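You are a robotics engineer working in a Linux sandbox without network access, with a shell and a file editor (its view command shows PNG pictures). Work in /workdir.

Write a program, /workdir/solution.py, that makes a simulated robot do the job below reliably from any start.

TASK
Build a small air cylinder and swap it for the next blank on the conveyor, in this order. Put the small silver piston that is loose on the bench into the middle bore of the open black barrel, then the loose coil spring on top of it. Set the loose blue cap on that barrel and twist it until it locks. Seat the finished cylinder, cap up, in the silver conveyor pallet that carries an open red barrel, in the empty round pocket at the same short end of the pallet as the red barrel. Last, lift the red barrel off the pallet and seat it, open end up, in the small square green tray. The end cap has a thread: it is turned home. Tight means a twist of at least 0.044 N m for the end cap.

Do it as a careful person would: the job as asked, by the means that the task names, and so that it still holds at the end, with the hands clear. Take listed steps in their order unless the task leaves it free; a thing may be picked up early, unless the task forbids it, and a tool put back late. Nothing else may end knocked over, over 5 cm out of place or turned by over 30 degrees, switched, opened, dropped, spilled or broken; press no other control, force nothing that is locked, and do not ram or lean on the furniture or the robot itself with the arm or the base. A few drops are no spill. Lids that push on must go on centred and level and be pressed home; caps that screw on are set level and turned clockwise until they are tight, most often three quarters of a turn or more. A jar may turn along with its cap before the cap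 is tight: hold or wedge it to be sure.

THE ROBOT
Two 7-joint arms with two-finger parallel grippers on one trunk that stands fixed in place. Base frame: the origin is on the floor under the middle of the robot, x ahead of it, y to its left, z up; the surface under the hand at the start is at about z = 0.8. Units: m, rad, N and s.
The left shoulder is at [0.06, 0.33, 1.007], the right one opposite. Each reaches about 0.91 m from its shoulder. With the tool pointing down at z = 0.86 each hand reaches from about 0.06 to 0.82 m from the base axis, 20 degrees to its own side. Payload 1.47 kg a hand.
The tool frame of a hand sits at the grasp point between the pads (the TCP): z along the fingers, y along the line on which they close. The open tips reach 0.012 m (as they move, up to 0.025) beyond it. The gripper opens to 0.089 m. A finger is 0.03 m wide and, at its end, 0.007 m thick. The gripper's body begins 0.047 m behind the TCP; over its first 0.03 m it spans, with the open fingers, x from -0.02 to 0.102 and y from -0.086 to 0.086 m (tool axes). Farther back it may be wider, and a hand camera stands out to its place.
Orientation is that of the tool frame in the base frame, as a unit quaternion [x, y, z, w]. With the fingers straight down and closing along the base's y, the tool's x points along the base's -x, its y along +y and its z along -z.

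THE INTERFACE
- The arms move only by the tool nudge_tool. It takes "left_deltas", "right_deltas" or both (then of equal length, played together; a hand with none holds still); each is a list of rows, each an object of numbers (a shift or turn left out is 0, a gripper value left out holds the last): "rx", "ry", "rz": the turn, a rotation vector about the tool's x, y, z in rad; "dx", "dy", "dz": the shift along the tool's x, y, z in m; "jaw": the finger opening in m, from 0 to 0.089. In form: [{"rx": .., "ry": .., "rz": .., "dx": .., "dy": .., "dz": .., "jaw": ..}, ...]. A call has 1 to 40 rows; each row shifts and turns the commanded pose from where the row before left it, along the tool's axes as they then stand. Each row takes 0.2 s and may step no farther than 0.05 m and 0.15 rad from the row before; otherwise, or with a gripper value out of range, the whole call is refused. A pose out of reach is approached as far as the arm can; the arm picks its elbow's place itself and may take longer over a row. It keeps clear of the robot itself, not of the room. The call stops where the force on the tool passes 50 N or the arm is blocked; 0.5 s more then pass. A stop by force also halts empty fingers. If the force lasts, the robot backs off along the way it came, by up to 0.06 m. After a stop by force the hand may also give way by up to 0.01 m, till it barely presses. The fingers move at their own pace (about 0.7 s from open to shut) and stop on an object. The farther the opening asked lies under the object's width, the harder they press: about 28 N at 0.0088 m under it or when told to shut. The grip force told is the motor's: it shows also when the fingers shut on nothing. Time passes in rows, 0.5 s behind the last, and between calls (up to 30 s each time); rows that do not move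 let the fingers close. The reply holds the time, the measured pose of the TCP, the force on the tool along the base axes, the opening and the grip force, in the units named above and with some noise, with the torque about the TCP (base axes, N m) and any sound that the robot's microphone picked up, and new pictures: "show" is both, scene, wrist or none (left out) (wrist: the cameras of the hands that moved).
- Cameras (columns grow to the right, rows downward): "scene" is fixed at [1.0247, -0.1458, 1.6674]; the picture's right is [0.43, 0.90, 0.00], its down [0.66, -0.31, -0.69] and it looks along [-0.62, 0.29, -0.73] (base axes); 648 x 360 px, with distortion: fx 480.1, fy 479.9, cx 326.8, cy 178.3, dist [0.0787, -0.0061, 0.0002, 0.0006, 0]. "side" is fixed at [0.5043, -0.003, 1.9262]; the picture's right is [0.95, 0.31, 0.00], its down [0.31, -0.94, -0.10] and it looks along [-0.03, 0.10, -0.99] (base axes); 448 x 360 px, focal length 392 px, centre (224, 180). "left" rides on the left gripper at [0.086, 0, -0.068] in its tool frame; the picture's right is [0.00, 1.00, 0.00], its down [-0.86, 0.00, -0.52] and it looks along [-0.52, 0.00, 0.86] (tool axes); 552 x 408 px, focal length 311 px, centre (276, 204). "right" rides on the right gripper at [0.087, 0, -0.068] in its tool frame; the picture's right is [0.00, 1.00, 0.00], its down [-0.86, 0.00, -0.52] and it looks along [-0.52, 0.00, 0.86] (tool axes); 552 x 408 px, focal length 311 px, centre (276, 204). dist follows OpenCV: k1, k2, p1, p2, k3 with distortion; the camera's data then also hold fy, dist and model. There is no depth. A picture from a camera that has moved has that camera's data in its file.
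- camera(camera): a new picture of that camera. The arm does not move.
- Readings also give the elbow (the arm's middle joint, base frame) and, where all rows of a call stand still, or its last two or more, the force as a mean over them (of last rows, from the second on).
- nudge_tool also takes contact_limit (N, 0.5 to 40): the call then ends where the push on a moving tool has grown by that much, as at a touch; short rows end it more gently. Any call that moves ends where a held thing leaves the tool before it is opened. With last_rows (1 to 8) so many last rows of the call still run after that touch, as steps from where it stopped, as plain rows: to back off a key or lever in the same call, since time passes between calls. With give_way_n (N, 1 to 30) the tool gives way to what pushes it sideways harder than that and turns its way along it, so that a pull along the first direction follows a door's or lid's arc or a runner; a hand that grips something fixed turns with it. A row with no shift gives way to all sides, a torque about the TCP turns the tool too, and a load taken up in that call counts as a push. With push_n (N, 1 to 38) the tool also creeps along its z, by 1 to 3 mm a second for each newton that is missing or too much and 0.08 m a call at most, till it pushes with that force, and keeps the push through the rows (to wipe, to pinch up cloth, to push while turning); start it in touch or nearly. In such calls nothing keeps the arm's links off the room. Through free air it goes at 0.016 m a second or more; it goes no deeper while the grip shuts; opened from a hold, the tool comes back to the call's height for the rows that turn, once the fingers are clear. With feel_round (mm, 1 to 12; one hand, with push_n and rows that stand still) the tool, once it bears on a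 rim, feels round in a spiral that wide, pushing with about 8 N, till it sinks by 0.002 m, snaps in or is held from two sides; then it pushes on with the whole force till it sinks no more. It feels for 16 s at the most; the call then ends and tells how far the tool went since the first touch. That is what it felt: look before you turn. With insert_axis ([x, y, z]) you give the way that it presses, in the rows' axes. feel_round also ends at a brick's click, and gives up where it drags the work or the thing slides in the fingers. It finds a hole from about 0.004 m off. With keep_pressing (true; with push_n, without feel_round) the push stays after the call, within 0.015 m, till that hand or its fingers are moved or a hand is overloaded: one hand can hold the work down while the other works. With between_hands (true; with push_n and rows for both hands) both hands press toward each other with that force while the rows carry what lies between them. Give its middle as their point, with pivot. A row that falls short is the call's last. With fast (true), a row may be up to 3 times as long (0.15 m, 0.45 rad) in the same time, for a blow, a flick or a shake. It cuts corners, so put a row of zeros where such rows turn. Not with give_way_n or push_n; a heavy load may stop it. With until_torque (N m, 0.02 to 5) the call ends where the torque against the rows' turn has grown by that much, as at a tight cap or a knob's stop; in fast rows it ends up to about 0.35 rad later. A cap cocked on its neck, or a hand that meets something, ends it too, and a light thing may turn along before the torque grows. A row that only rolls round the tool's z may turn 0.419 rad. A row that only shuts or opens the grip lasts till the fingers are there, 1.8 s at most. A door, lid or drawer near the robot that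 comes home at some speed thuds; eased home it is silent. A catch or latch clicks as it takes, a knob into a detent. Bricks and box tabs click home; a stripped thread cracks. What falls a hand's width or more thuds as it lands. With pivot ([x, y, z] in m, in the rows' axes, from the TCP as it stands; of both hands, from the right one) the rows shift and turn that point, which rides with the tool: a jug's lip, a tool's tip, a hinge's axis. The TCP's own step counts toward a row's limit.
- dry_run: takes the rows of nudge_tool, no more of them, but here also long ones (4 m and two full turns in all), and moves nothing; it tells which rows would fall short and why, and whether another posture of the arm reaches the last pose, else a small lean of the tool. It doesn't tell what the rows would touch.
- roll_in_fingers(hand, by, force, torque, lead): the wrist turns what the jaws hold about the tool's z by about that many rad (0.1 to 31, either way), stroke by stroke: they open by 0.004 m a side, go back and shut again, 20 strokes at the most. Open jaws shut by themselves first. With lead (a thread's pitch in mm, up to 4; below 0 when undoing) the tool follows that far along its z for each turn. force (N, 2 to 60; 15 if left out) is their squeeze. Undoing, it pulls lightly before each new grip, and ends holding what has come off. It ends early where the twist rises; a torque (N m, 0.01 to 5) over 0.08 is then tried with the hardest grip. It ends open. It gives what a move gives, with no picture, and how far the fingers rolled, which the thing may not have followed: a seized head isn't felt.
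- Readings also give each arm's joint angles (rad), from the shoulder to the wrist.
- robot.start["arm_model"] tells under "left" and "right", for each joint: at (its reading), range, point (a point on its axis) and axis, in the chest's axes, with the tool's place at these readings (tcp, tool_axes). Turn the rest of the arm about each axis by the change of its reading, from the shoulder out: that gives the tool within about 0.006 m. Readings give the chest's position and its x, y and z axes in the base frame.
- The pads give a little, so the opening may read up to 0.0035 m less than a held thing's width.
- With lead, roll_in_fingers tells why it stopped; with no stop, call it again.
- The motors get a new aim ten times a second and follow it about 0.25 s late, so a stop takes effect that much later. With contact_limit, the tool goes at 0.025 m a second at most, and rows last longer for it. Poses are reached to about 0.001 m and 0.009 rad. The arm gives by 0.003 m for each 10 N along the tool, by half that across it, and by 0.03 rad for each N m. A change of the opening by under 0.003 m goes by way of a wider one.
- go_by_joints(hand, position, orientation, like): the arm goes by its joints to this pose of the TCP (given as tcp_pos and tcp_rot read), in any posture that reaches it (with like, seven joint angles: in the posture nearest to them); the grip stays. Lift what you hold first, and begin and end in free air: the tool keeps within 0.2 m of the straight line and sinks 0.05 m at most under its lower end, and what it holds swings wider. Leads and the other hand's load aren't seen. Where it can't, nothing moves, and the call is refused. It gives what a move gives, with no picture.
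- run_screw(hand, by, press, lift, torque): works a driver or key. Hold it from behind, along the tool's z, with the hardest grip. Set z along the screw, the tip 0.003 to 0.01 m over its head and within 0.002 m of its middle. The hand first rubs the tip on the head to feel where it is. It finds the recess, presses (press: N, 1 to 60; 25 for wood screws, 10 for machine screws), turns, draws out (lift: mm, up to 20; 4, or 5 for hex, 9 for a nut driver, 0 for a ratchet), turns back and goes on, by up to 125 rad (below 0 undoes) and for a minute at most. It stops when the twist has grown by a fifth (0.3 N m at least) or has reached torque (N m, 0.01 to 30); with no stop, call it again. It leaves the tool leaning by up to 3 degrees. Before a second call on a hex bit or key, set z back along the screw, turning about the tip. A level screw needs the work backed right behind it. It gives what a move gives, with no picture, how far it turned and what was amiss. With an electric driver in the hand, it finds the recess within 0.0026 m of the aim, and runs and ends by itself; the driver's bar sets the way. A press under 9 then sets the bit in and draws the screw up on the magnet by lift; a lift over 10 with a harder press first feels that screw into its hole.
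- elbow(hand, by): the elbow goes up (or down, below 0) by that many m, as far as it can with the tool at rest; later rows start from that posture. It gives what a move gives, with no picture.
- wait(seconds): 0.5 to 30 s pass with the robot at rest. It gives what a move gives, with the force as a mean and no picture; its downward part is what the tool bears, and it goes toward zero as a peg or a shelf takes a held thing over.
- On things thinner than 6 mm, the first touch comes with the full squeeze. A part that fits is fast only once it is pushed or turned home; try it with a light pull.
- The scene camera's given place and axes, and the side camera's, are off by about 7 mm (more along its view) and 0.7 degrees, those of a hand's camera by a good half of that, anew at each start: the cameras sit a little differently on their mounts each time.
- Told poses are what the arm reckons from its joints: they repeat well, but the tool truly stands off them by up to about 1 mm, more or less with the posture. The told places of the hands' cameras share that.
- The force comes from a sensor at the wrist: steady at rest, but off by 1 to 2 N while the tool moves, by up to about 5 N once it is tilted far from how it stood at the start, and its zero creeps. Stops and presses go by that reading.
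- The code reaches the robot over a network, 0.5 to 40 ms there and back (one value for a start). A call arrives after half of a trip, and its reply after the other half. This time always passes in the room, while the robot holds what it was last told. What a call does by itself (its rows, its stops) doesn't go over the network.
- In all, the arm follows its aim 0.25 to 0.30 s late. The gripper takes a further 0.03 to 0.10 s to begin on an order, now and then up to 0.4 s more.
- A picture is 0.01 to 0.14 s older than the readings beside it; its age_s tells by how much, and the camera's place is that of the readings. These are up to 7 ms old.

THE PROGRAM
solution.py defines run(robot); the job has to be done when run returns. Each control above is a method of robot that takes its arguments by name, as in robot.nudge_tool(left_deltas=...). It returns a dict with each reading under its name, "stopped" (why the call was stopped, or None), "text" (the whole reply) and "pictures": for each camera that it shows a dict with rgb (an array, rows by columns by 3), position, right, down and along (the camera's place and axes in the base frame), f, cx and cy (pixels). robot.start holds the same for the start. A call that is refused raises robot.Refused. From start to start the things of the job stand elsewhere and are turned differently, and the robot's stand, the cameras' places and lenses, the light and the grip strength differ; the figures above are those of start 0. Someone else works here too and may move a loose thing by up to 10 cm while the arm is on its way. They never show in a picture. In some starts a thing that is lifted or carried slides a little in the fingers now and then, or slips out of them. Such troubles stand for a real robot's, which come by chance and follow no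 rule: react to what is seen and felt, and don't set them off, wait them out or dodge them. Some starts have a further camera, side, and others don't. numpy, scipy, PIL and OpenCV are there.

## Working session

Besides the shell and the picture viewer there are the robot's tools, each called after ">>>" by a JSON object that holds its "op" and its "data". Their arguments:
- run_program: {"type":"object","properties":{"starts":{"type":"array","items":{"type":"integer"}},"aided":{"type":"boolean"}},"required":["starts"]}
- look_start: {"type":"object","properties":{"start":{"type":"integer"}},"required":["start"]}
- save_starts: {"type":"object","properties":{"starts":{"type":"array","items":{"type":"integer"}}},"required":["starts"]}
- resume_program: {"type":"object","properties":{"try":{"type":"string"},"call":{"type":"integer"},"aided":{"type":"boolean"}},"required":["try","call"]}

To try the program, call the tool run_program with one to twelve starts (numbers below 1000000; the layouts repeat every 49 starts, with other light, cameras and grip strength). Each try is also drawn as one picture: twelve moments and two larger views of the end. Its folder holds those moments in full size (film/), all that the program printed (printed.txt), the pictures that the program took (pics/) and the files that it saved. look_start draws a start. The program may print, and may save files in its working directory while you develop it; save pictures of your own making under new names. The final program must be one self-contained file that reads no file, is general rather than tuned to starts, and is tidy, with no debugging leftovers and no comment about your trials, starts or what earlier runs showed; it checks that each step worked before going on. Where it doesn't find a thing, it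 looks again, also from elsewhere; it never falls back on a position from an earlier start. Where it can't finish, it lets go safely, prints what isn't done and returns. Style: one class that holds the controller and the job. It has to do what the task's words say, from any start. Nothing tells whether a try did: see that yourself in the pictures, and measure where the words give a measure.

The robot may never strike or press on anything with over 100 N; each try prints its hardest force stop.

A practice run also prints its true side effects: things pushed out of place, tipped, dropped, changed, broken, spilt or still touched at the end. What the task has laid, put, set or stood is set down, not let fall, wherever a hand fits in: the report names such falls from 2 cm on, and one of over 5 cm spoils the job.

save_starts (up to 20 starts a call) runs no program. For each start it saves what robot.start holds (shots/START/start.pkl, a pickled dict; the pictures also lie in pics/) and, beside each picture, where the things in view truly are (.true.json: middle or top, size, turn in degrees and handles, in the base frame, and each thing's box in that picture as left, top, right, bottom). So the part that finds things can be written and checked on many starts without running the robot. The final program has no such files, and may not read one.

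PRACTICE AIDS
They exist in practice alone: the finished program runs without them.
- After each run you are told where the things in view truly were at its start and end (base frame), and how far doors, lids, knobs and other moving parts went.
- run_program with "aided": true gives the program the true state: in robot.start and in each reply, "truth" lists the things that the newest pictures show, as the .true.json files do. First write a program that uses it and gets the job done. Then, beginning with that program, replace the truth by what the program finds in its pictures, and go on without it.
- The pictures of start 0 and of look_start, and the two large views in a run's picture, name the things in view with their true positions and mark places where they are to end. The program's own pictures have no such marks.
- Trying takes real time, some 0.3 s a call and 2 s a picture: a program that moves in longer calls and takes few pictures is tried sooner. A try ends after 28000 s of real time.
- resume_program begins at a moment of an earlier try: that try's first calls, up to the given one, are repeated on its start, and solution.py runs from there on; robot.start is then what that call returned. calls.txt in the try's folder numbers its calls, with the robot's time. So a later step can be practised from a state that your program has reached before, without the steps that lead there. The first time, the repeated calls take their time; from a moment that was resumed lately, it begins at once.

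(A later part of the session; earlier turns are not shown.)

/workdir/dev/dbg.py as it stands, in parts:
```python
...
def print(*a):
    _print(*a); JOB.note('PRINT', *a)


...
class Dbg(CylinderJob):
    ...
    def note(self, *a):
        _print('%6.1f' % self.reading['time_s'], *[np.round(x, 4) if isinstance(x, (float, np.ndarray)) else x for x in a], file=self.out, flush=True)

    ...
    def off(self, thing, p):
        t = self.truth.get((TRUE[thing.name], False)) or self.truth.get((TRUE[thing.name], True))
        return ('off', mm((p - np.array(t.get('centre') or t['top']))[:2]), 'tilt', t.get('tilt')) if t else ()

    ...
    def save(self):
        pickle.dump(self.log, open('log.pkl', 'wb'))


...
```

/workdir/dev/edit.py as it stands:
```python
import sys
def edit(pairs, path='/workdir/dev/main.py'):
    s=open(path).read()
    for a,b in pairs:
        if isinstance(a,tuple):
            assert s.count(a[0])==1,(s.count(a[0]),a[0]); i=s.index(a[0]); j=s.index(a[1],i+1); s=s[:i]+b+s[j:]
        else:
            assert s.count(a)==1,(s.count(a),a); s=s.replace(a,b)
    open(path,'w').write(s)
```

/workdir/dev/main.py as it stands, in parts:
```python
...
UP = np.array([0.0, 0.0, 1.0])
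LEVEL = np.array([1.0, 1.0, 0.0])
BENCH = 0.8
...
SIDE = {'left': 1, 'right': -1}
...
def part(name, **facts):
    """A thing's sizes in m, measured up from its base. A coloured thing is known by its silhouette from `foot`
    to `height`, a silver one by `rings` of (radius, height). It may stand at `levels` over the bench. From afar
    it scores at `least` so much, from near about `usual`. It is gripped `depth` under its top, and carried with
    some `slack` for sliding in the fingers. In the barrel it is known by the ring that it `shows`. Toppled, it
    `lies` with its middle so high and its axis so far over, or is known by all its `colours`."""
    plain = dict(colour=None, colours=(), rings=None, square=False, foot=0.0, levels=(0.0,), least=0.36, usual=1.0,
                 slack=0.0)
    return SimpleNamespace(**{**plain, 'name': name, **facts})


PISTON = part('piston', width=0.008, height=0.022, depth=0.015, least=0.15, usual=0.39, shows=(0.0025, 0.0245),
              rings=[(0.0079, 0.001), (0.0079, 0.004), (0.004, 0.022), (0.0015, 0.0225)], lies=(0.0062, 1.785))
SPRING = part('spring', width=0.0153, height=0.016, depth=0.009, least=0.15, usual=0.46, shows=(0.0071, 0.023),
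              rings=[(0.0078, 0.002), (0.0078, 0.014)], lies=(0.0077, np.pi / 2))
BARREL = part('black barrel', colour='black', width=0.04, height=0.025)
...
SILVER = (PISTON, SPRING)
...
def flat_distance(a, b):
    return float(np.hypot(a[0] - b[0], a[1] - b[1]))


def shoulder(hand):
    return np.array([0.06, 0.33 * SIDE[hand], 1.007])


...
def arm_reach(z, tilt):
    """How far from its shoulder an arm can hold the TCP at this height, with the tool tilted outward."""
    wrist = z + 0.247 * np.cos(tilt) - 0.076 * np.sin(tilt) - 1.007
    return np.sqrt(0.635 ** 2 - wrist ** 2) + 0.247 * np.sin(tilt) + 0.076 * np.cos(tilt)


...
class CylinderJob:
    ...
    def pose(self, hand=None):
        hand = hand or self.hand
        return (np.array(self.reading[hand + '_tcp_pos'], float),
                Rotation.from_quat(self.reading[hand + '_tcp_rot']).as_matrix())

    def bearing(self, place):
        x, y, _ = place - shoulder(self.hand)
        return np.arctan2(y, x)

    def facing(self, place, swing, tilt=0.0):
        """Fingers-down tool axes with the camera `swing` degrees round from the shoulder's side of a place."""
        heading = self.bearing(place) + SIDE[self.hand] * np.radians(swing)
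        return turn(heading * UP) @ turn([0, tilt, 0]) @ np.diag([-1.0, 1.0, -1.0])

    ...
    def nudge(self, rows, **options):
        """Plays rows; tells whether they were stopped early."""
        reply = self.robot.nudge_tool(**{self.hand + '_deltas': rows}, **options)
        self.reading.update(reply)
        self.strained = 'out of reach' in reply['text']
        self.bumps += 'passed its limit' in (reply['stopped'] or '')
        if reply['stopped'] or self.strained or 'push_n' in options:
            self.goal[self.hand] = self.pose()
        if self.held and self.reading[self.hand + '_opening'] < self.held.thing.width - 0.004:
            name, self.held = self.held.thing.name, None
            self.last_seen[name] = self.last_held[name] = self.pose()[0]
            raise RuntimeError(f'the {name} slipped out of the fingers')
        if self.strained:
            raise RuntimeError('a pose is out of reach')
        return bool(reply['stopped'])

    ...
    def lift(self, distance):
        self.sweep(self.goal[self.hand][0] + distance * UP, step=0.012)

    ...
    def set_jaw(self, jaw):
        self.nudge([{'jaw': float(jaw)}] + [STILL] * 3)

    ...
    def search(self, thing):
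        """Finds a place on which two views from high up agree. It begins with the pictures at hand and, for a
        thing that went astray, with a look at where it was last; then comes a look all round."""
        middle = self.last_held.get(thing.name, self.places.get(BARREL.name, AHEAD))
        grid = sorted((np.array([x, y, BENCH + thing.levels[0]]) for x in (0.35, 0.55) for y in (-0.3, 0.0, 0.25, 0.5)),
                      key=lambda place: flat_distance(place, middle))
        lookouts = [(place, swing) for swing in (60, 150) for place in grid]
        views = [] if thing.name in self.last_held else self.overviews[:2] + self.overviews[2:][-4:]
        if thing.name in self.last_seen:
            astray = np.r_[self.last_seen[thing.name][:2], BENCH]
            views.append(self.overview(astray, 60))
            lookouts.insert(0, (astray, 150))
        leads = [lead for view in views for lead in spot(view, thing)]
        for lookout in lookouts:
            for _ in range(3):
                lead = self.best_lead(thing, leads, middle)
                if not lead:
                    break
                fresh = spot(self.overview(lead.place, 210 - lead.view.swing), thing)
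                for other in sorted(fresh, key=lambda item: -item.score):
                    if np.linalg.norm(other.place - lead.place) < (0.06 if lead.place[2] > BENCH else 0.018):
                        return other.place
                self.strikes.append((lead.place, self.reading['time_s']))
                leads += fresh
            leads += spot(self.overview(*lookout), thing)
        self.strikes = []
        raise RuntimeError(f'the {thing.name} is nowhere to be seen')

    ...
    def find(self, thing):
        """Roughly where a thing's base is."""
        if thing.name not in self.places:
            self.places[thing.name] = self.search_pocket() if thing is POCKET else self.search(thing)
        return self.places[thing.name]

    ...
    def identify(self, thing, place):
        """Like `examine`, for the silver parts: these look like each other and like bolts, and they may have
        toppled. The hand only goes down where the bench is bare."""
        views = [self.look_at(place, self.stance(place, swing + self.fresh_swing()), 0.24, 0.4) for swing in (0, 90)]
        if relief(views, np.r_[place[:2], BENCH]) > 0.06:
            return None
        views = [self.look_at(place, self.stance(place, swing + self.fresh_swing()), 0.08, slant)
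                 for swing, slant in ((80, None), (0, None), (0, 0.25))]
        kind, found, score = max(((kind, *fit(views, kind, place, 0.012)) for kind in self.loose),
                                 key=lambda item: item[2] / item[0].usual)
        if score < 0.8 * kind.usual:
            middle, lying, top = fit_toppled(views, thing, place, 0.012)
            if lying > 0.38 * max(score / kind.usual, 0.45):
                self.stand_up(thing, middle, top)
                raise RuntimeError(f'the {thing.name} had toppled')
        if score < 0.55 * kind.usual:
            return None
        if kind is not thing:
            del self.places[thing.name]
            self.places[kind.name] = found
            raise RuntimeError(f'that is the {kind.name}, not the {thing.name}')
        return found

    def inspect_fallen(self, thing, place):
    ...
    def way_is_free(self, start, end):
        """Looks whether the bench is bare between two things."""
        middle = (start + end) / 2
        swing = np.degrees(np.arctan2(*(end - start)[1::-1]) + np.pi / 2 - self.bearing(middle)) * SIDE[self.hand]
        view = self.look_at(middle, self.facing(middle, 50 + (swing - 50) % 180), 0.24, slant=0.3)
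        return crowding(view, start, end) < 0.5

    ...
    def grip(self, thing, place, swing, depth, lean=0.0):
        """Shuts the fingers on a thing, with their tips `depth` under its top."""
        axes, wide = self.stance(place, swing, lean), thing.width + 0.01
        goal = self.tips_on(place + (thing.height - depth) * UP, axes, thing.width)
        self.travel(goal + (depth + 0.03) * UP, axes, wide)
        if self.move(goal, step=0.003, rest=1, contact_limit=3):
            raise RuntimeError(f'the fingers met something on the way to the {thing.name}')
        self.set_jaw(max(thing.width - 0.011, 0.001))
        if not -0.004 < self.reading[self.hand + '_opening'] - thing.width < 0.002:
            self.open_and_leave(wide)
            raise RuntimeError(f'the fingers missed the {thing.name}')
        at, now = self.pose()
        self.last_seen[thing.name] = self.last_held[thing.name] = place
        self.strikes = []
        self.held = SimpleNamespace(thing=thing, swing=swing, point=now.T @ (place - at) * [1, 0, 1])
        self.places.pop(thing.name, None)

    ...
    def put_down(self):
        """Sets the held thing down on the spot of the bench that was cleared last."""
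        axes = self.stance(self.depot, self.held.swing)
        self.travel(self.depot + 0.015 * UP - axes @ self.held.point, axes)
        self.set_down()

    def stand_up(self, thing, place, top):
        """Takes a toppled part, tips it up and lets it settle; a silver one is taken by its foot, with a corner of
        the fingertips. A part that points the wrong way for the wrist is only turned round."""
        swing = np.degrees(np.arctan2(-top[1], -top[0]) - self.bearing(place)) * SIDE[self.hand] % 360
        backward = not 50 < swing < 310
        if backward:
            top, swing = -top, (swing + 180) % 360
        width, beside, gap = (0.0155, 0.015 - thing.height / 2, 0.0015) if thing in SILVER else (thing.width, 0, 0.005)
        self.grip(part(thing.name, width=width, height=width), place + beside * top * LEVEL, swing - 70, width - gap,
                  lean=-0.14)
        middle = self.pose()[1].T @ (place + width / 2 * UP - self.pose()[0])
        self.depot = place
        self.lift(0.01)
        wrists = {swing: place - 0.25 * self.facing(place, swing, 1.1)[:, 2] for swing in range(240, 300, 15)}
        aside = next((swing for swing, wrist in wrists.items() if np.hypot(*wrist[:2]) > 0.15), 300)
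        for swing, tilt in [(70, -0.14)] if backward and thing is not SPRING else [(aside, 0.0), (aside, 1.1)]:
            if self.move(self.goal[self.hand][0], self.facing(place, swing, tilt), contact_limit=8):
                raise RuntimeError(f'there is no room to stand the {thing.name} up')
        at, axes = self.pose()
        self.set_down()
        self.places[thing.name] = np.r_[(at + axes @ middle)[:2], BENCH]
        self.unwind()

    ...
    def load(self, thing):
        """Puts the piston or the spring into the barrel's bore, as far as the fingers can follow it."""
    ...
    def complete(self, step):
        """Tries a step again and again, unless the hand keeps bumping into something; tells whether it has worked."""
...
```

View /workdir/pics/a.png

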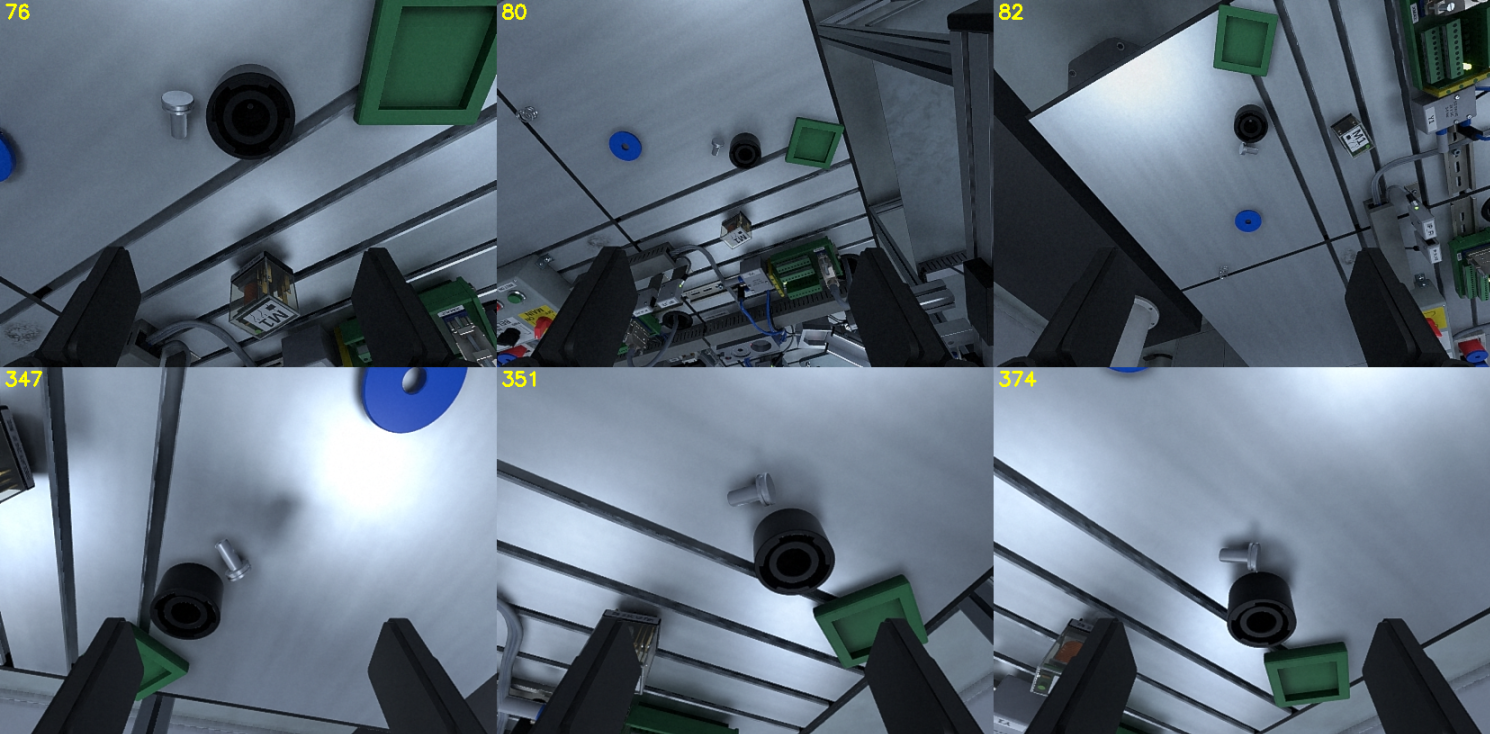

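```bash
cd /workdir; python - <<'EOF'
s=open('dev/main.py').read()
def rep(a,b):
    global s
    assert s.count(a)==1,(s.count(a),a)
    s=s.replace(a,b)
rep('''    it scores at `least` so much, from near about `usual`. It is gripped `depth` under its top, and carried with
    some `slack` for sliding in the fingers. In the barrel it is known by the ring that it `shows`. Toppled, it
    `lies` with its middle so high and its axis so far over, or is known by all its `colours`."""
    plain = dict(colour=None, colours=(), rings=None, square=False, foot=0.0, levels=(0.0,), least=0.36, usual=1.0,
                 slack=0.0)
''','''    it scores at `least` so much, from near about `usual`. It is gripped `depth` under its top, where it may be as
    `slim` as so much, and carried with some `slack` for sliding in the fingers. In the barrel it is known by the
    ring that it `shows`. Toppled, it `lies` with its middle so high and its axis so far over, or is known by all
    its `colours`."""
    plain = dict(colour=None, colours=(), rings=None, square=False, foot=0.0, levels=(0.0,), least=0.36, usual=1.0,
                 slim=facts.get('width'), slack=0.0)
''')
rep("self.reading[self.hand + '_opening'] < self.held.thing.width - 0.004:","self.reading[self.hand + '_opening'] < self.held.thing.slim - 0.004:")
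rep('''        self.set_jaw(max(thing.width - 0.011, 0.001))
        if not -0.004 < self.reading[self.hand + '_opening'] - thing.width < 0.002:
''','''        self.set_jaw(max(thing.slim - 0.011, 0.001))
        if not thing.slim - 0.004 < self.reading[self.hand + '_opening'] < thing.width + 0.002:
''')
rep('''    def facing(self, place, swing, tilt=0.0):
''','''    def swing_along(self, place, direction):
        """The swing at which the tool faces along a direction."""
        return np.degrees(np.arctan2(direction[1], direction[0]) - self.bearing(place)) * SIDE[self.hand] % 360

    def facing(self, place, swing, tilt=0.0):
''')
rep('''        swing = np.degrees(np.arctan2(*(end - start)[1::-1]) + np.pi / 2 - self.bearing(middle)) * SIDE[self.hand]
''','''        swing = self.swing_along(middle, np.cross(UP, end - start))
''')
rep('''        swing = np.degrees(np.arctan2(-top[1], -top[0]) - self.bearing(place)) * SIDE[self.hand] % 360
''','''        swing = self.swing_along(place, -top)
''')
rep('''                self.stand_up(thing, middle, top)
''','''                self.make_room(thing, middle, 0.07)
                self.stand_up(thing, middle, top)
''')
rep('''            raise RuntimeError(f'that is the {kind.name}, not the {thing.name}')
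''','''            raise RuntimeError(f'that is the {kind.name}, not the {thing.name}')
        self.make_room(thing, found, 0.038)
''')
rep('''    def stand_up(self, thing, place, top):
''','''    def make_room(self, thing, place, room):
        """Takes a silver part that is too close to the barrel to the spot that was cleared last. The fingers
        come down abreast, clear of the barrel, and catch the part however it lies."""
        barrel = self.find(BARREL)
        away, distance = (place - barrel) * LEVEL, flat_distance(place, barrel)
        if self.depot is None or flat_distance(self.depot, shoulder(self.hand)) > arm_reach(BENCH + 0.1, 0.0):
            return
        if BARREL.width / 2 < distance < min(room, flat_distance(self.depot, barrel) - 0.01):
            self.grip(part(thing.name, slim=thing.width, width=0.027, height=0.02),
                      barrel + away * max(0.038 / distance, 1), (self.swing_along(place, away) - 50) % 180 - 20, 0.0185)
            self.lift(0.01)
            self.put_down()
            raise RuntimeError(f'the {thing.name} was too close to the barrel')

    def stand_up(self, thing, place, top):
''')
rep('''                if not lead:
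                    break
''','''                if not lead:
                    break
                if thing in SILVER and thing.name in self.last_held and flat_distance(lead.place, middle) < 0.06:
                    return lead.place
''')
rep('''        """Finds a place on which two views from high up agree. It begins with the pictures at hand and, for a
        thing that went astray, with a look at where it was last; then comes a look all round."""''',
'''        """Finds a place on which two views from high up agree; one view will do for a silver part close to where
        it left the hand. It begins with the pictures at hand and, for a thing that went astray, with a look at
        where it was last; then comes a look all round."""''')
open('dev/main.py','w').write(s)
EOF
awk 'length>120' dev/main.py; python -m py_compile dev/main.py
cat > dev/e17.py <<'EOF'

ATTEMPTS = 10


class Exp(Dbg):
    dropped = []

    def go(self, place, axes=None, jaw=None):
        start = self.goal[self.hand][0]
        thing = self.held and self.held.thing
        barrel = self.places.get(BARREL.name)
        if (thing is PISTON or thing is SPRING) and thing.name not in self.dropped and flat_distance(place, barrel) < 0.005:
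            self.dropped.append(thing.name)
            rng = np.random.RandomState(int(abs(self.reading['left_tcp_pos'][0] + barrel[0]) * 1e5) + len(self.dropped))
            r = rng.uniform(0.02, 0.04)
            a = np.arctan2(*(start - place)[1::-1]) if flat_distance(start, place) > 0.01 else rng.uniform(0, 6.28)
            super().go(place + r * np.array([np.cos(a), np.sin(a), 0]), axes)
            self.note('DROP', thing.name, r, self.pose()[0])
            self.nudge([{'jaw': thing.width + 0.004, 'ry': 0.05}, {'ry': 0.05}, {'ry': -0.05}, {'ry': -0.05}])
            self.set_jaw(0.001)
        super().go(place, axes, jaw)

    def make_room(self, thing, place, room):
        self.note('   ROOM', thing.name, room, flat_distance(place, self.find(BARREL)), *self.off(thing, place))
        super().make_room(thing, place, room)

    def run(self):
        ok = self.complete(lambda: self.load(PISTON)) and self.complete(lambda: self.load(SPRING))
        self.complete(self.withdraw)
        print('The job is done.' if ok else 'Not done')


def run(robot):
    global JOB
    JOB = Exp(robot)
    try:
        JOB.run()
    except Exception:
        import traceback; JOB.note(traceback.format_exc())
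    finally:
        JOB.save()
EOF
cat dev/main.py dev/dbg.py dev/e17.py > solution.py; python -m py_compile solution.py
```

```text
(no output)
```

>>> {"op": "run_program", "data": {"starts": [138,13,15,22,27,35], "aided": true}}

```text
start 138: the program ran to its end; ended at 623 s after 419 calls; force stops 0; side effects: none; picture: runs/051_start138/film.png
truly, at the start (base frame, m): small piston middle [0.403, -0.068, 0.811], turned -155.0 degrees; barrel black top [0.497, -0.026, 0.802], turned -59.0 degrees; coil spring middle [0.347, -0.241, 0.808], turned 112.0 degrees; narrow-bore barrel middle [0.497, -0.026, 0.812], turned -22.0 degrees; pallet 07 front left pocket top [0.711, 0.274, 0.965], turned -90.0 degrees; wide-bore barrel middle [0.711, 0.208, 0.977], turned -80.0 degrees; green sample tray top [0.528, 0.056, 0.804], turned 55.0 degrees; green sample tray middle [0.528, 0.056, 0.805], turned 55.0 degrees
truly, at the end (base frame, m): small piston middle [0.498, -0.026, 0.813], turned -81.0 degrees; barrel black top [0.498, -0.026, 0.802], turned -60.0 degrees; narrow-bore barrel middle [0.498, -0.026, 0.812], turned -23.0 degrees; pallet 07 front left pocket top [0.711, 0.274, 0.965], turned -90.0 degrees; wide-bore barrel middle [0.711, 0.208, 0.977], turned -80.0 degrees; green sample tray top [0.528, 0.056, 0.804], turned 55.0 degrees; belt start button middle [0.555, -0.445, 0.854], slid to -0.0 (shut 0.0, open 0.003)
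truly, parts that move: left data plug front screw turns from 0 (shut) to 720 (open) degrees: 0 at the start, 0 to 0 on the way, 0 at the end; breaker box door turns from 0 (shut) to 100 (open) degrees: 0 at the start, 0 to 0 on the way, 0 at the end; right data plug front screw turns from 0 (shut) to 720 (open) degrees: 0 at the start, 0 to 0 on the way, 0 at the end; belt start button slides from 0 (shut) to 3 (open) mm: -0 at the start, -0 to -0 on the way, -0 at the end; right data plug back screw turns from 0 (shut) to 720 (open) degrees: 0 at the start, 0 to 0 on the way, 0 at the end; belt stop button slides from 0 (shut) to 3 (open) mm: -0 at the start, -0 to -0 on the way, -0 at the end; cap feed button slides from 0 (shut) to 3 (open) mm: -0 at the start, -0 to -0 on the way, -0 at the end; main switch turns from 0 (shut) to 90 (open) degrees: 90 at the start, 90 to 90 on the way, 90 at the end
Trouble: the piston slipped out of the fingers.
Trouble: the piston was too close to the barrel.
Trouble: the piston had toppled.
Trouble: the piston had toppled.
Trouble: the spring slipped out of the fingers.
Trouble: the spring was too close to the barrel.
Trouble: the spring had toppled.
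Trouble: the spring slipped out of the fingers.
The job is done.

start 13: the program ran to its end; ended at 383 s after 268 calls; force stops 0; side effects: none; picture: runs/051_start13/film.png
truly, at the start (base frame, m): small piston middle [0.462, -0.031, 0.811], turned -115.0 degrees; barrel black top [0.483, -0.13, 0.802], turned -153.0 degrees; coil spring middle [0.32, 0.003, 0.808], turned 6.0 degrees; narrow-bore barrel middle [0.483, -0.13, 0.812], turned -116.0 degrees; pallet 07 front left pocket top [0.761, 0.274, 0.965], turned -90.0 degrees; wide-bore barrel middle [0.761, 0.208, 0.977], turned -80.0 degrees; green sample tray top [0.567, -0.234, 0.804], turned 48.0 degrees; end cap middle [0.428, -0.2, 0.804], turned -90.0 degrees
truly, at the end (base frame, m): small piston middle [0.483, -0.129, 0.813], turned -87.0 degrees; barrel black top [0.484, -0.13, 0.802], turned -151.0 degrees; coil spring middle [0.484, -0.13, 0.815], turned -25.0 degrees; narrow-bore barrel middle [0.484, -0.13, 0.812], turned -114.0 degrees; pallet 07 front left pocket top [0.761, 0.274, 0.965], turned -90.0 degrees; wide-bore barrel middle [0.761, 0.208, 0.977], turned -80.0 degrees; green sample tray top [0.567, -0.234, 0.804], turned 48.0 degrees
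truly, parts that move: breaker box door turns from 0 (shut) to 100 (open) degrees: 0 at the start, 0 to 0 on the way, 0 at the end; belt start button slides from 0 (shut) to 3 (open) mm: -0 at the start, -0 to -0 on the way, -0 at the end; left data plug front screw turns from 0 (shut) to 720 (open) degrees: 0 at the start, 0 to 0 on the way, 0 at the end; right data plug front screw turns from 0 (shut) to 720 (open) degrees: 0 at the start, 0 to 0 on the way, 0 at the end; circuit breaker turns from 0 (shut) to 50 (open) degrees: 50 at the start, 50 to 50 on the way, 50 at the end; main switch turns from 0 (shut) to 90 (open) degrees: 90 at the start, 90 to 90 on the way, 90 at the end; cap feed button slides from 0 (shut) to 3 (open) mm: -0 at the start, -0 to -0 on the way, -0 at the end; belt direction switch turns from 0 (shut) to 90 (open) degrees: 0 at the start, 0 to 0 on the way, 0 at the end
Trouble: that is the spring, not the piston.
Trouble: the piston slipped out of the fingers.
Trouble: the piston was too close to the barrel.
Trouble: the spring slipped out of the fingers.
The job is done.

start 15: the program ran to its end; ended at 492 s after 336 calls; force stops 0; side effects: none; picture: runs/051_start15/film.png
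truly, at the start (base frame, m): small piston middle [0.489, -0.208, 0.811], turned -62.0 degrees; barrel black top [0.362, -0.083, 0.802], turned 114.0 degrees; coil spring middle [0.456, -0.017, 0.808], turned 127.0 degrees; narrow-bore barrel middle [0.362, -0.083, 0.812], turned 151.0 degrees; pallet 07 front left pocket top [0.711, 0.274, 0.965], turned -90.0 degrees; wide-bore barrel middle [0.711, 0.208, 0.977], turned -80.0 degrees; green sample tray top [0.518, 0.047, 0.804], turned 67.0 degrees; end cap middle [0.43, -0.164, 0.804], turned -90.0 degrees; green sample tray middle [0.518, 0.047, 0.805], turned 67.0 degrees
truly, at the end (base frame, m): small piston middle [0.506, -0.219, 0.811], turned 55.0 degrees; barrel black top [0.362, -0.083, 0.802], turned 114.0 degrees; coil spring middle [0.456, -0.017, 0.808], turned 127.0 degrees; narrow-bore barrel middle [0.362, -0.083, 0.812], turned 151.0 degrees; pallet 07 front left pocket top [0.711, 0.274, 0.965], turned -90.0 degrees; wide-bore barrel middle [0.711, 0.208, 0.977], turned -80.0 degrees; green sample tray top [0.518, 0.047, 0.804], turned 67.0 degrees; belt stop button middle [0.555, -0.493, 0.854], slid to -0.0 (shut 0.0, open 0.003); belt start button middle [0.555, -0.445, 0.854], slid to -0.0 (shut 0.0, open 0.003)
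truly, parts that move: left data plug front screw turns from 0 (shut) to 720 (open) degrees: 0 at the start, 0 to 0 on the way, 0 at the end; breaker box door turns from 0 (shut) to 100 (open) degrees: 0 at the start, 0 to 0 on the way, 0 at the end; belt start button slides from 0 (shut) to 3 (open) mm: -0 at the start, -0 to -0 on the way, -0 at the end; right data plug front screw turns from 0 (shut) to 720 (open) degrees: 0 at the start, 0 to 0 on the way, 0 at the end; belt stop button slides from 0 (shut) to 3 (open) mm: -0 at the start, -0 to -0 on the way, -0 at the end; main switch turns from 0 (shut) to 90 (open) degrees: 90 at the start, 90 to 90 on the way, 90 at the end; belt direction switch turns from 0 (shut) to 90 (open) degrees: 0 at the start, 0 to 0 on the way, 0 at the end; pallet stop switch turns from 0 (shut) to 90 (open) degrees: 0 at the start, 0 to 0 on the way, 0 at the end
Trouble: that is the spring, not the piston.
Trouble: the piston slipped out of the fingers.
Trouble: the piston is not where it was seen.
Trouble: the piston is not where it was seen.
Trouble: the piston is not where it was seen.
Trouble: the piston is not where it was seen.
Trouble: the piston is not where it was seen.
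Trouble: the piston was too close to the barrel.
Trouble: the piston had toppled.
Trouble: the piston had toppled.
Not done

start 22: the program ran to its end; ended at 436 s after 294 calls; force stops 0; side effects: none; picture: runs/051_start22/film.png
truly, at the start (base frame, m): small piston middle [0.283, 0.029, 0.811], turned 119.0 degrees; barrel black top [0.394, -0.088, 0.802], turned 85.0 degrees; coil spring middle [0.373, -0.301, 0.808], turned 35.0 degrees; narrow-bore barrel middle [0.394, -0.088, 0.812], turned 122.0 degrees; pallet 07 front left pocket top [0.711, 0.274, 0.965], turned -90.0 degrees; wide-bore barrel middle [0.711, 0.208, 0.977], turned -80.0 degrees; green sample tray top [0.515, -0.088, 0.804], turned 78.0 degrees; end cap middle [0.461, -0.2, 0.804], turned -90.0 degrees
truly, at the end (base frame, m): small piston middle [0.398, -0.088, 0.813], turned -48.0 degrees; barrel black top [0.398, -0.088, 0.802], turned 84.0 degrees; coil spring middle [0.398, -0.087, 0.815], turned 79.0 degrees; narrow-bore barrel middle [0.398, -0.088, 0.812], turned 121.0 degrees; pallet 07 front left pocket top [0.711, 0.274, 0.965], turned -90.0 degrees; wide-bore barrel middle [0.711, 0.208, 0.977], turned -80.0 degrees; green sample tray top [0.515, -0.088, 0.804], turned 78.0 degrees
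truly, parts that move: breaker box door turns from 0 (shut) to 100 (open) degrees: 0 at the start, 0 to 0 on the way, 0 at the end; circuit breaker turns from 0 (shut) to 50 (open) degrees: 50 at the start, 50 to 50 on the way, 50 at the end; left data plug front screw turns from 0 (shut) to 720 (open) degrees: 0 at the start, 0 to 0 on the way, 0 at the end; main switch turns from 0 (shut) to 90 (open) degrees: 90 at the start, 90 to 90 on the way, 90 at the end; belt start button slides from 0 (shut) to 3 (open) mm: -0 at the start, -0 to -0 on the way, -0 at the end; right data plug front screw turns from 0 (shut) to 720 (open) degrees: 0 at the start, 0 to 0 on the way, 0 at the end; belt direction switch turns from 0 (shut) to 90 (open) degrees: 0 at the start, 0 to 0 on the way, 0 at the end; belt stop button slides from 0 (shut) to 3 (open) mm: -0 at the start, -0 to -0 on the way, -0 at the end
Trouble: the piston slipped out of the fingers.
Trouble: the piston had toppled.
Trouble: the spring slipped out of the fingers.
Trouble: the spring was too close to the barrel.
The job is done.

start 27: the program ran to its end; ended at 428 s after 300 calls; force stops 0; side effects: none; picture: runs/051_start27/film.png
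truly, at the start (base frame, m): small piston middle [0.369, -0.198, 0.811], turned 44.0 degrees; barrel black top [0.36, -0.065, 0.802], turned -144.0 degrees; coil spring middle [0.44, -0.206, 0.808], turned 159.0 degrees; narrow-bore barrel middle [0.36, -0.065, 0.812], turned -107.0 degrees; pallet 07 front left pocket top [0.711, 0.274, 0.965], turned -90.0 degrees; wide-bore barrel middle [0.711, 0.208, 0.977], turned -80.0 degrees; green sample tray top [0.553, -0.201, 0.804], turned -115.0 degrees; relay module middle [0.483, -0.125, 0.821], turned -78.0 degrees
truly, at the end (base frame, m): small piston middle [0.361, -0.065, 0.813], turned 81.0 degrees; barrel black top [0.361, -0.065, 0.802], turned -144.0 degrees; coil spring middle [0.361, -0.064, 0.815], turned -156.0 degrees; narrow-bore barrel middle [0.361, -0.065, 0.812], turned -107.0 degrees; pallet 07 front left pocket top [0.711, 0.274, 0.965], turned -90.0 degrees; wide-bore barrel middle [0.711, 0.208, 0.977], turned -80.0 degrees; green sample tray top [0.553, -0.201, 0.804], turned -115.0 degrees; belt stop button middle [0.555, -0.493, 0.854], slid to -0.0 (shut 0.0, open 0.003); belt start button middle [0.555, -0.445, 0.854], slid to -0.0 (shut 0.0, open 0.003)
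truly, parts that move: breaker box door turns from 0 (shut) to 100 (open) degrees: 0 at the start, 0 to 0 on the way, 0 at the end; left data plug front screw turns from 0 (shut) to 720 (open) degrees: 0 at the start, 0 to 0 on the way, 0 at the end; belt start button slides from 0 (shut) to 3 (open) mm: -0 at the start, -0 to -0 on the way, -0 at the end; right data plug front screw turns from 0 (shut) to 720 (open) degrees: 0 at the start, 0 to 0 on the way, 0 at the end; main switch turns from 0 (shut) to 90 (open) degrees: 90 at the start, 90 to 90 on the way, 90 at the end; belt stop button slides from 0 (shut) to 3 (open) mm: -0 at the start, -0 to -0 on the way, -0 at the end; belt direction switch turns from 0 (shut) to 90 (open) degrees: 0 at the start, 0 to 0 on the way, 0 at the end
Trouble: the piston slipped out of the fingers.
Trouble: the piston was too close to the barrel.
Trouble: the piston had toppled.
Trouble: the spring slipped out of the fingers.
Trouble: the fingers missed the spring.
The job is done.

start 35: the program ran to its end; ended at 528 s after 344 calls; force stops 0; side effects: none; picture: runs/051_start35/film.png
truly, at the start (base frame, m): small piston middle [0.311, 0.13, 0.811], turned 57.0 degrees; barrel black top [0.317, 0.273, 0.802], turned 37.0 degrees; coil spring middle [0.561, -0.015, 0.808], turned -54.0 degrees; narrow-bore barrel middle [0.317, 0.273, 0.812], turned 74.0 degrees; pallet 07 front left pocket top [0.344, 0.662, 0.965], turned -45.0 degrees; wide-bore barrel middle [0.391, 0.615, 0.977], turned -35.0 degrees; green sample tray top [0.412, 0.425, 0.804], turned 52.0 degrees; end cap middle [0.428, 0.075, 0.804], turned -45.0 degrees; workpiece pallet middle [0.407, 0.677, 0.951], turned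 -45.0 degrees; left data plug middle [0.532, 0.478, 0.856], turned -45.0 degrees; green sample tray middle [0.412, 0.425, 0.805], turned 52.0 degrees; relay module middle [0.496, 0.248, 0.821], turned -33.0 degrees
truly, at the end (base frame, m): small piston middle [0.318, 0.272, 0.813], turned 48.0 degrees; barrel black top [0.318, 0.273, 0.802], turned 37.0 degrees; coil spring middle [0.318, 0.272, 0.815], turned 7.0 degrees; narrow-bore barrel middle [0.318, 0.273, 0.812], turned 74.0 degrees; pallet 07 front left pocket top [0.344, 0.662, 0.965], turned -45.0 degrees; wide-bore barrel middle [0.391, 0.615, 0.977], turned -35.0 degrees; green sample tray top [0.412, 0.425, 0.804], turned 52.0 degrees; workpiece pallet middle [0.407, 0.677, 0.951], turned -45.0 degrees; workpiece pallet middle [0.533, 0.805, 0.951], turned -45.0 degrees; left data plug middle [0.532, 0.478, 0.856], turned -45.0 degrees; green sample tray middle [0.412, 0.425, 0.805], turned 52.0 degrees
truly, parts that move: breaker box door turns from 0 (shut) to 100 (open) degrees: 0 at the start, 0 to 0 on the way, 0 at the end; left data plug front screw turns from 0 (shut) to 720 (open) degrees: 0 at the start, 0 to 0 on the way, 0 at the end; left data plug back screw turns from 0 (shut) to 720 (open) degrees: 0 at the start, 0 to 0 on the way, 0 at the end; right data plug front screw turns from 0 (shut) to 720 (open) degrees: 0 at the start, 0 to 0 on the way, 0 at the end; circuit breaker turns from 0 (shut) to 50 (open) degrees: 50 at the start, 50 to 50 on the way, 50 at the end; belt start button slides from 0 (shut) to 3 (open) mm: -0 at the start, -0 to -0 on the way, -0 at the end; main switch turns from 0 (shut) to 90 (open) degrees: 90 at the start, 90 to 90 on the way, 90 at the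 end; belt stop button slides from 0 (shut) to 3 (open) mm: -0 at the start, -0 to -0 on the way, -0 at the end
Trouble: the piston is not where it was seen.
Trouble: the piston slipped out of the fingers.
Trouble: the piston was too close to the barrel.
Trouble: the piston had toppled.
Trouble: the spring slipped out of the fingers.
Trouble: the spring was too close to the barrel.
The job is done.
```

```bash
cd /workdir; ls; ls dev; wc -l dev/main.py; grep -nE 'located|ROOM|NOW|Trouble' runs/051_start15/say.txt | head -60
```

```text
__pycache__
dev
pics
runs
shots
solution.py
start0
__pycache__
base.py
brief.py
cal.py
cal2.py
cs.py
dbg.py
ds.py
e1.py
e10.py
e11.py
e12.py
e13.py
e14.py
e15.py
e16.py
e17.py
e2.py
e3.py
e4.py
e5.py
e6.py
e7.py
e8.py
e9.py
edit.py
f1.py
leads.pkl
lib.py
logsheet.py
main.py
main_v1.py
main_v10.py
main_v11.py
main_v12.py
main_v2.py
main_v3.py
main_v4.py
main_v5.py
main_v6.py
main_v7.py
main_v8.py
main_v9.py
rank.pkl
rings.py
sheet.py
silver.npy
t.py
t2.py
tab.py
top.py
vis.py
x1.py
x2.py
y1.py
y2.py
y3.py
y4.py
y5.py
zoom.py
1140 dev/main.py
17:  41.0    located black barrel [ 0.3616 -0.0834  0.8   ] [('black barrel', 0.96)] off [-0.4 -0.4] tilt 0
25:  60.8    located piston None [('relief', 0.002), ('piston', 0.22), ('spring', 0.44)]
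26:  60.8 PRINT Trouble: that is the spring, not the piston.
31:  74.5    located black barrel [ 0.3617 -0.0833  0.8   ] [('black barrel', 0.98)] off [-0.3 -0.3] tilt 0
39:  97.3    ROOM piston 0.038 0.1784 off [-0.2 -0.5] tilt 0
40:  97.3    located piston [ 0.4888 -0.2085  0.8   ] [('relief', 0.0), ('piston', 0.38), ('spring', 0.28)] off [-0.2 -0.5] tilt 0
43: 111.8 PRINT Trouble: the piston slipped out of the fingers.
44: 114.4       NOW small piston [0.361, -0.118, 0.806] tilt 103 was [0.489, -0.208, 0.811]
46: 114.4    located black barrel [ 0.3616 -0.0833  0.8   ] [('black barrel', 0.98)] off [-0.4 -0.3] tilt 0
49: 125.7    located black barrel [ 0.3617 -0.0833  0.8   ] [('black barrel', 0.96)] off [-0.3 -0.3] tilt 0
59: 142.6    located black barrel [ 0.3616 -0.0833  0.8   ] [('black barrel', 0.98)] off [-0.4 -0.3] tilt 0
64: 159.7    located piston None [('relief', 0.099)]
65: 159.7 PRINT Trouble: the piston is not where it was seen.
72: 176.2    located black barrel [ 0.3617 -0.0835  0.8   ] [('black barrel', 0.99)] off [-0.3 -0.5] tilt 0
77: 192.8    located piston None [('relief', 0.142)]
78: 192.8 PRINT Trouble: the piston is not where it was seen.
85: 208.8    located black barrel [ 0.3616 -0.0834  0.8   ] [('black barrel', 0.98)] off [-0.4 -0.4] tilt 0
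90: 225.3    located piston None [('relief', 0.131)]
91: 225.3 PRINT Trouble: the piston is not where it was seen.
100: 243.3    located black barrel [ 0.3615 -0.0834  0.8   ] [('black barrel', 0.98)] off [-0.5 -0.4] tilt 0
105: 260.5    located piston None [('relief', 0.097)]
106: 260.5 PRINT Trouble: the piston is not where it was seen.
129: 304.9    located black barrel [ 0.3618 -0.0835  0.8   ] [('black barrel', 0.98)] off [-0.2 -0.5] tilt 0
137: 327.7    located piston None [('relief', 0.043), ('piston', 0.11), ('spring', 0.1), ('lying', 0.13)]
138: 327.7 PRINT Trouble: the piston is not where it was seen.
151: 356.5    ROOM piston 0.07 0.0355 off [-0.7 -1. ] tilt 103
154: 376.8    located piston None [('relief', 0.002), ('piston', 0.09), ('spring', 0.11), ('lying', 0.42)]
155: 376.8 PRINT Trouble: the piston was too close to the barrel.
156: 381.5       NOW small piston [0.49, -0.204, 0.806] tilt 102 was [0.361, -0.118, 0.806]
158: 381.5    located black barrel [ 0.3615 -0.0834  0.8   ] [('black barrel', 0.98)] off [-0.5 -0.4] tilt 0
166: 403.9    ROOM piston 0.07 0.1761 off [-0.9 -0.8] tilt 102
170: 428.2    located piston None [('relief', 0.001), ('piston', 0.12), ('spring', 0.13), ('lying', 0.48)]
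171: 428.2 PRINT Trouble: the piston had toppled.
172: 431.3       NOW small piston [0.496, -0.208, 0.806] tilt 102 was [0.49, -0.204, 0.806]
174: 431.3    located black barrel [ 0.3615 -0.0832  0.8   ] [('black barrel', 0.96)] off [-0.5 -0.2] tilt 0
182: 454.3    ROOM piston 0.07 0.1834 off [-0.3 -0.2] tilt 102
186: 485.4    located piston None [('relief', 0.0), ('piston', 0.12), ('spring', 0.17), ('lying', 0.55)]
187: 485.4 PRINT Trouble: the piston had toppled.
```

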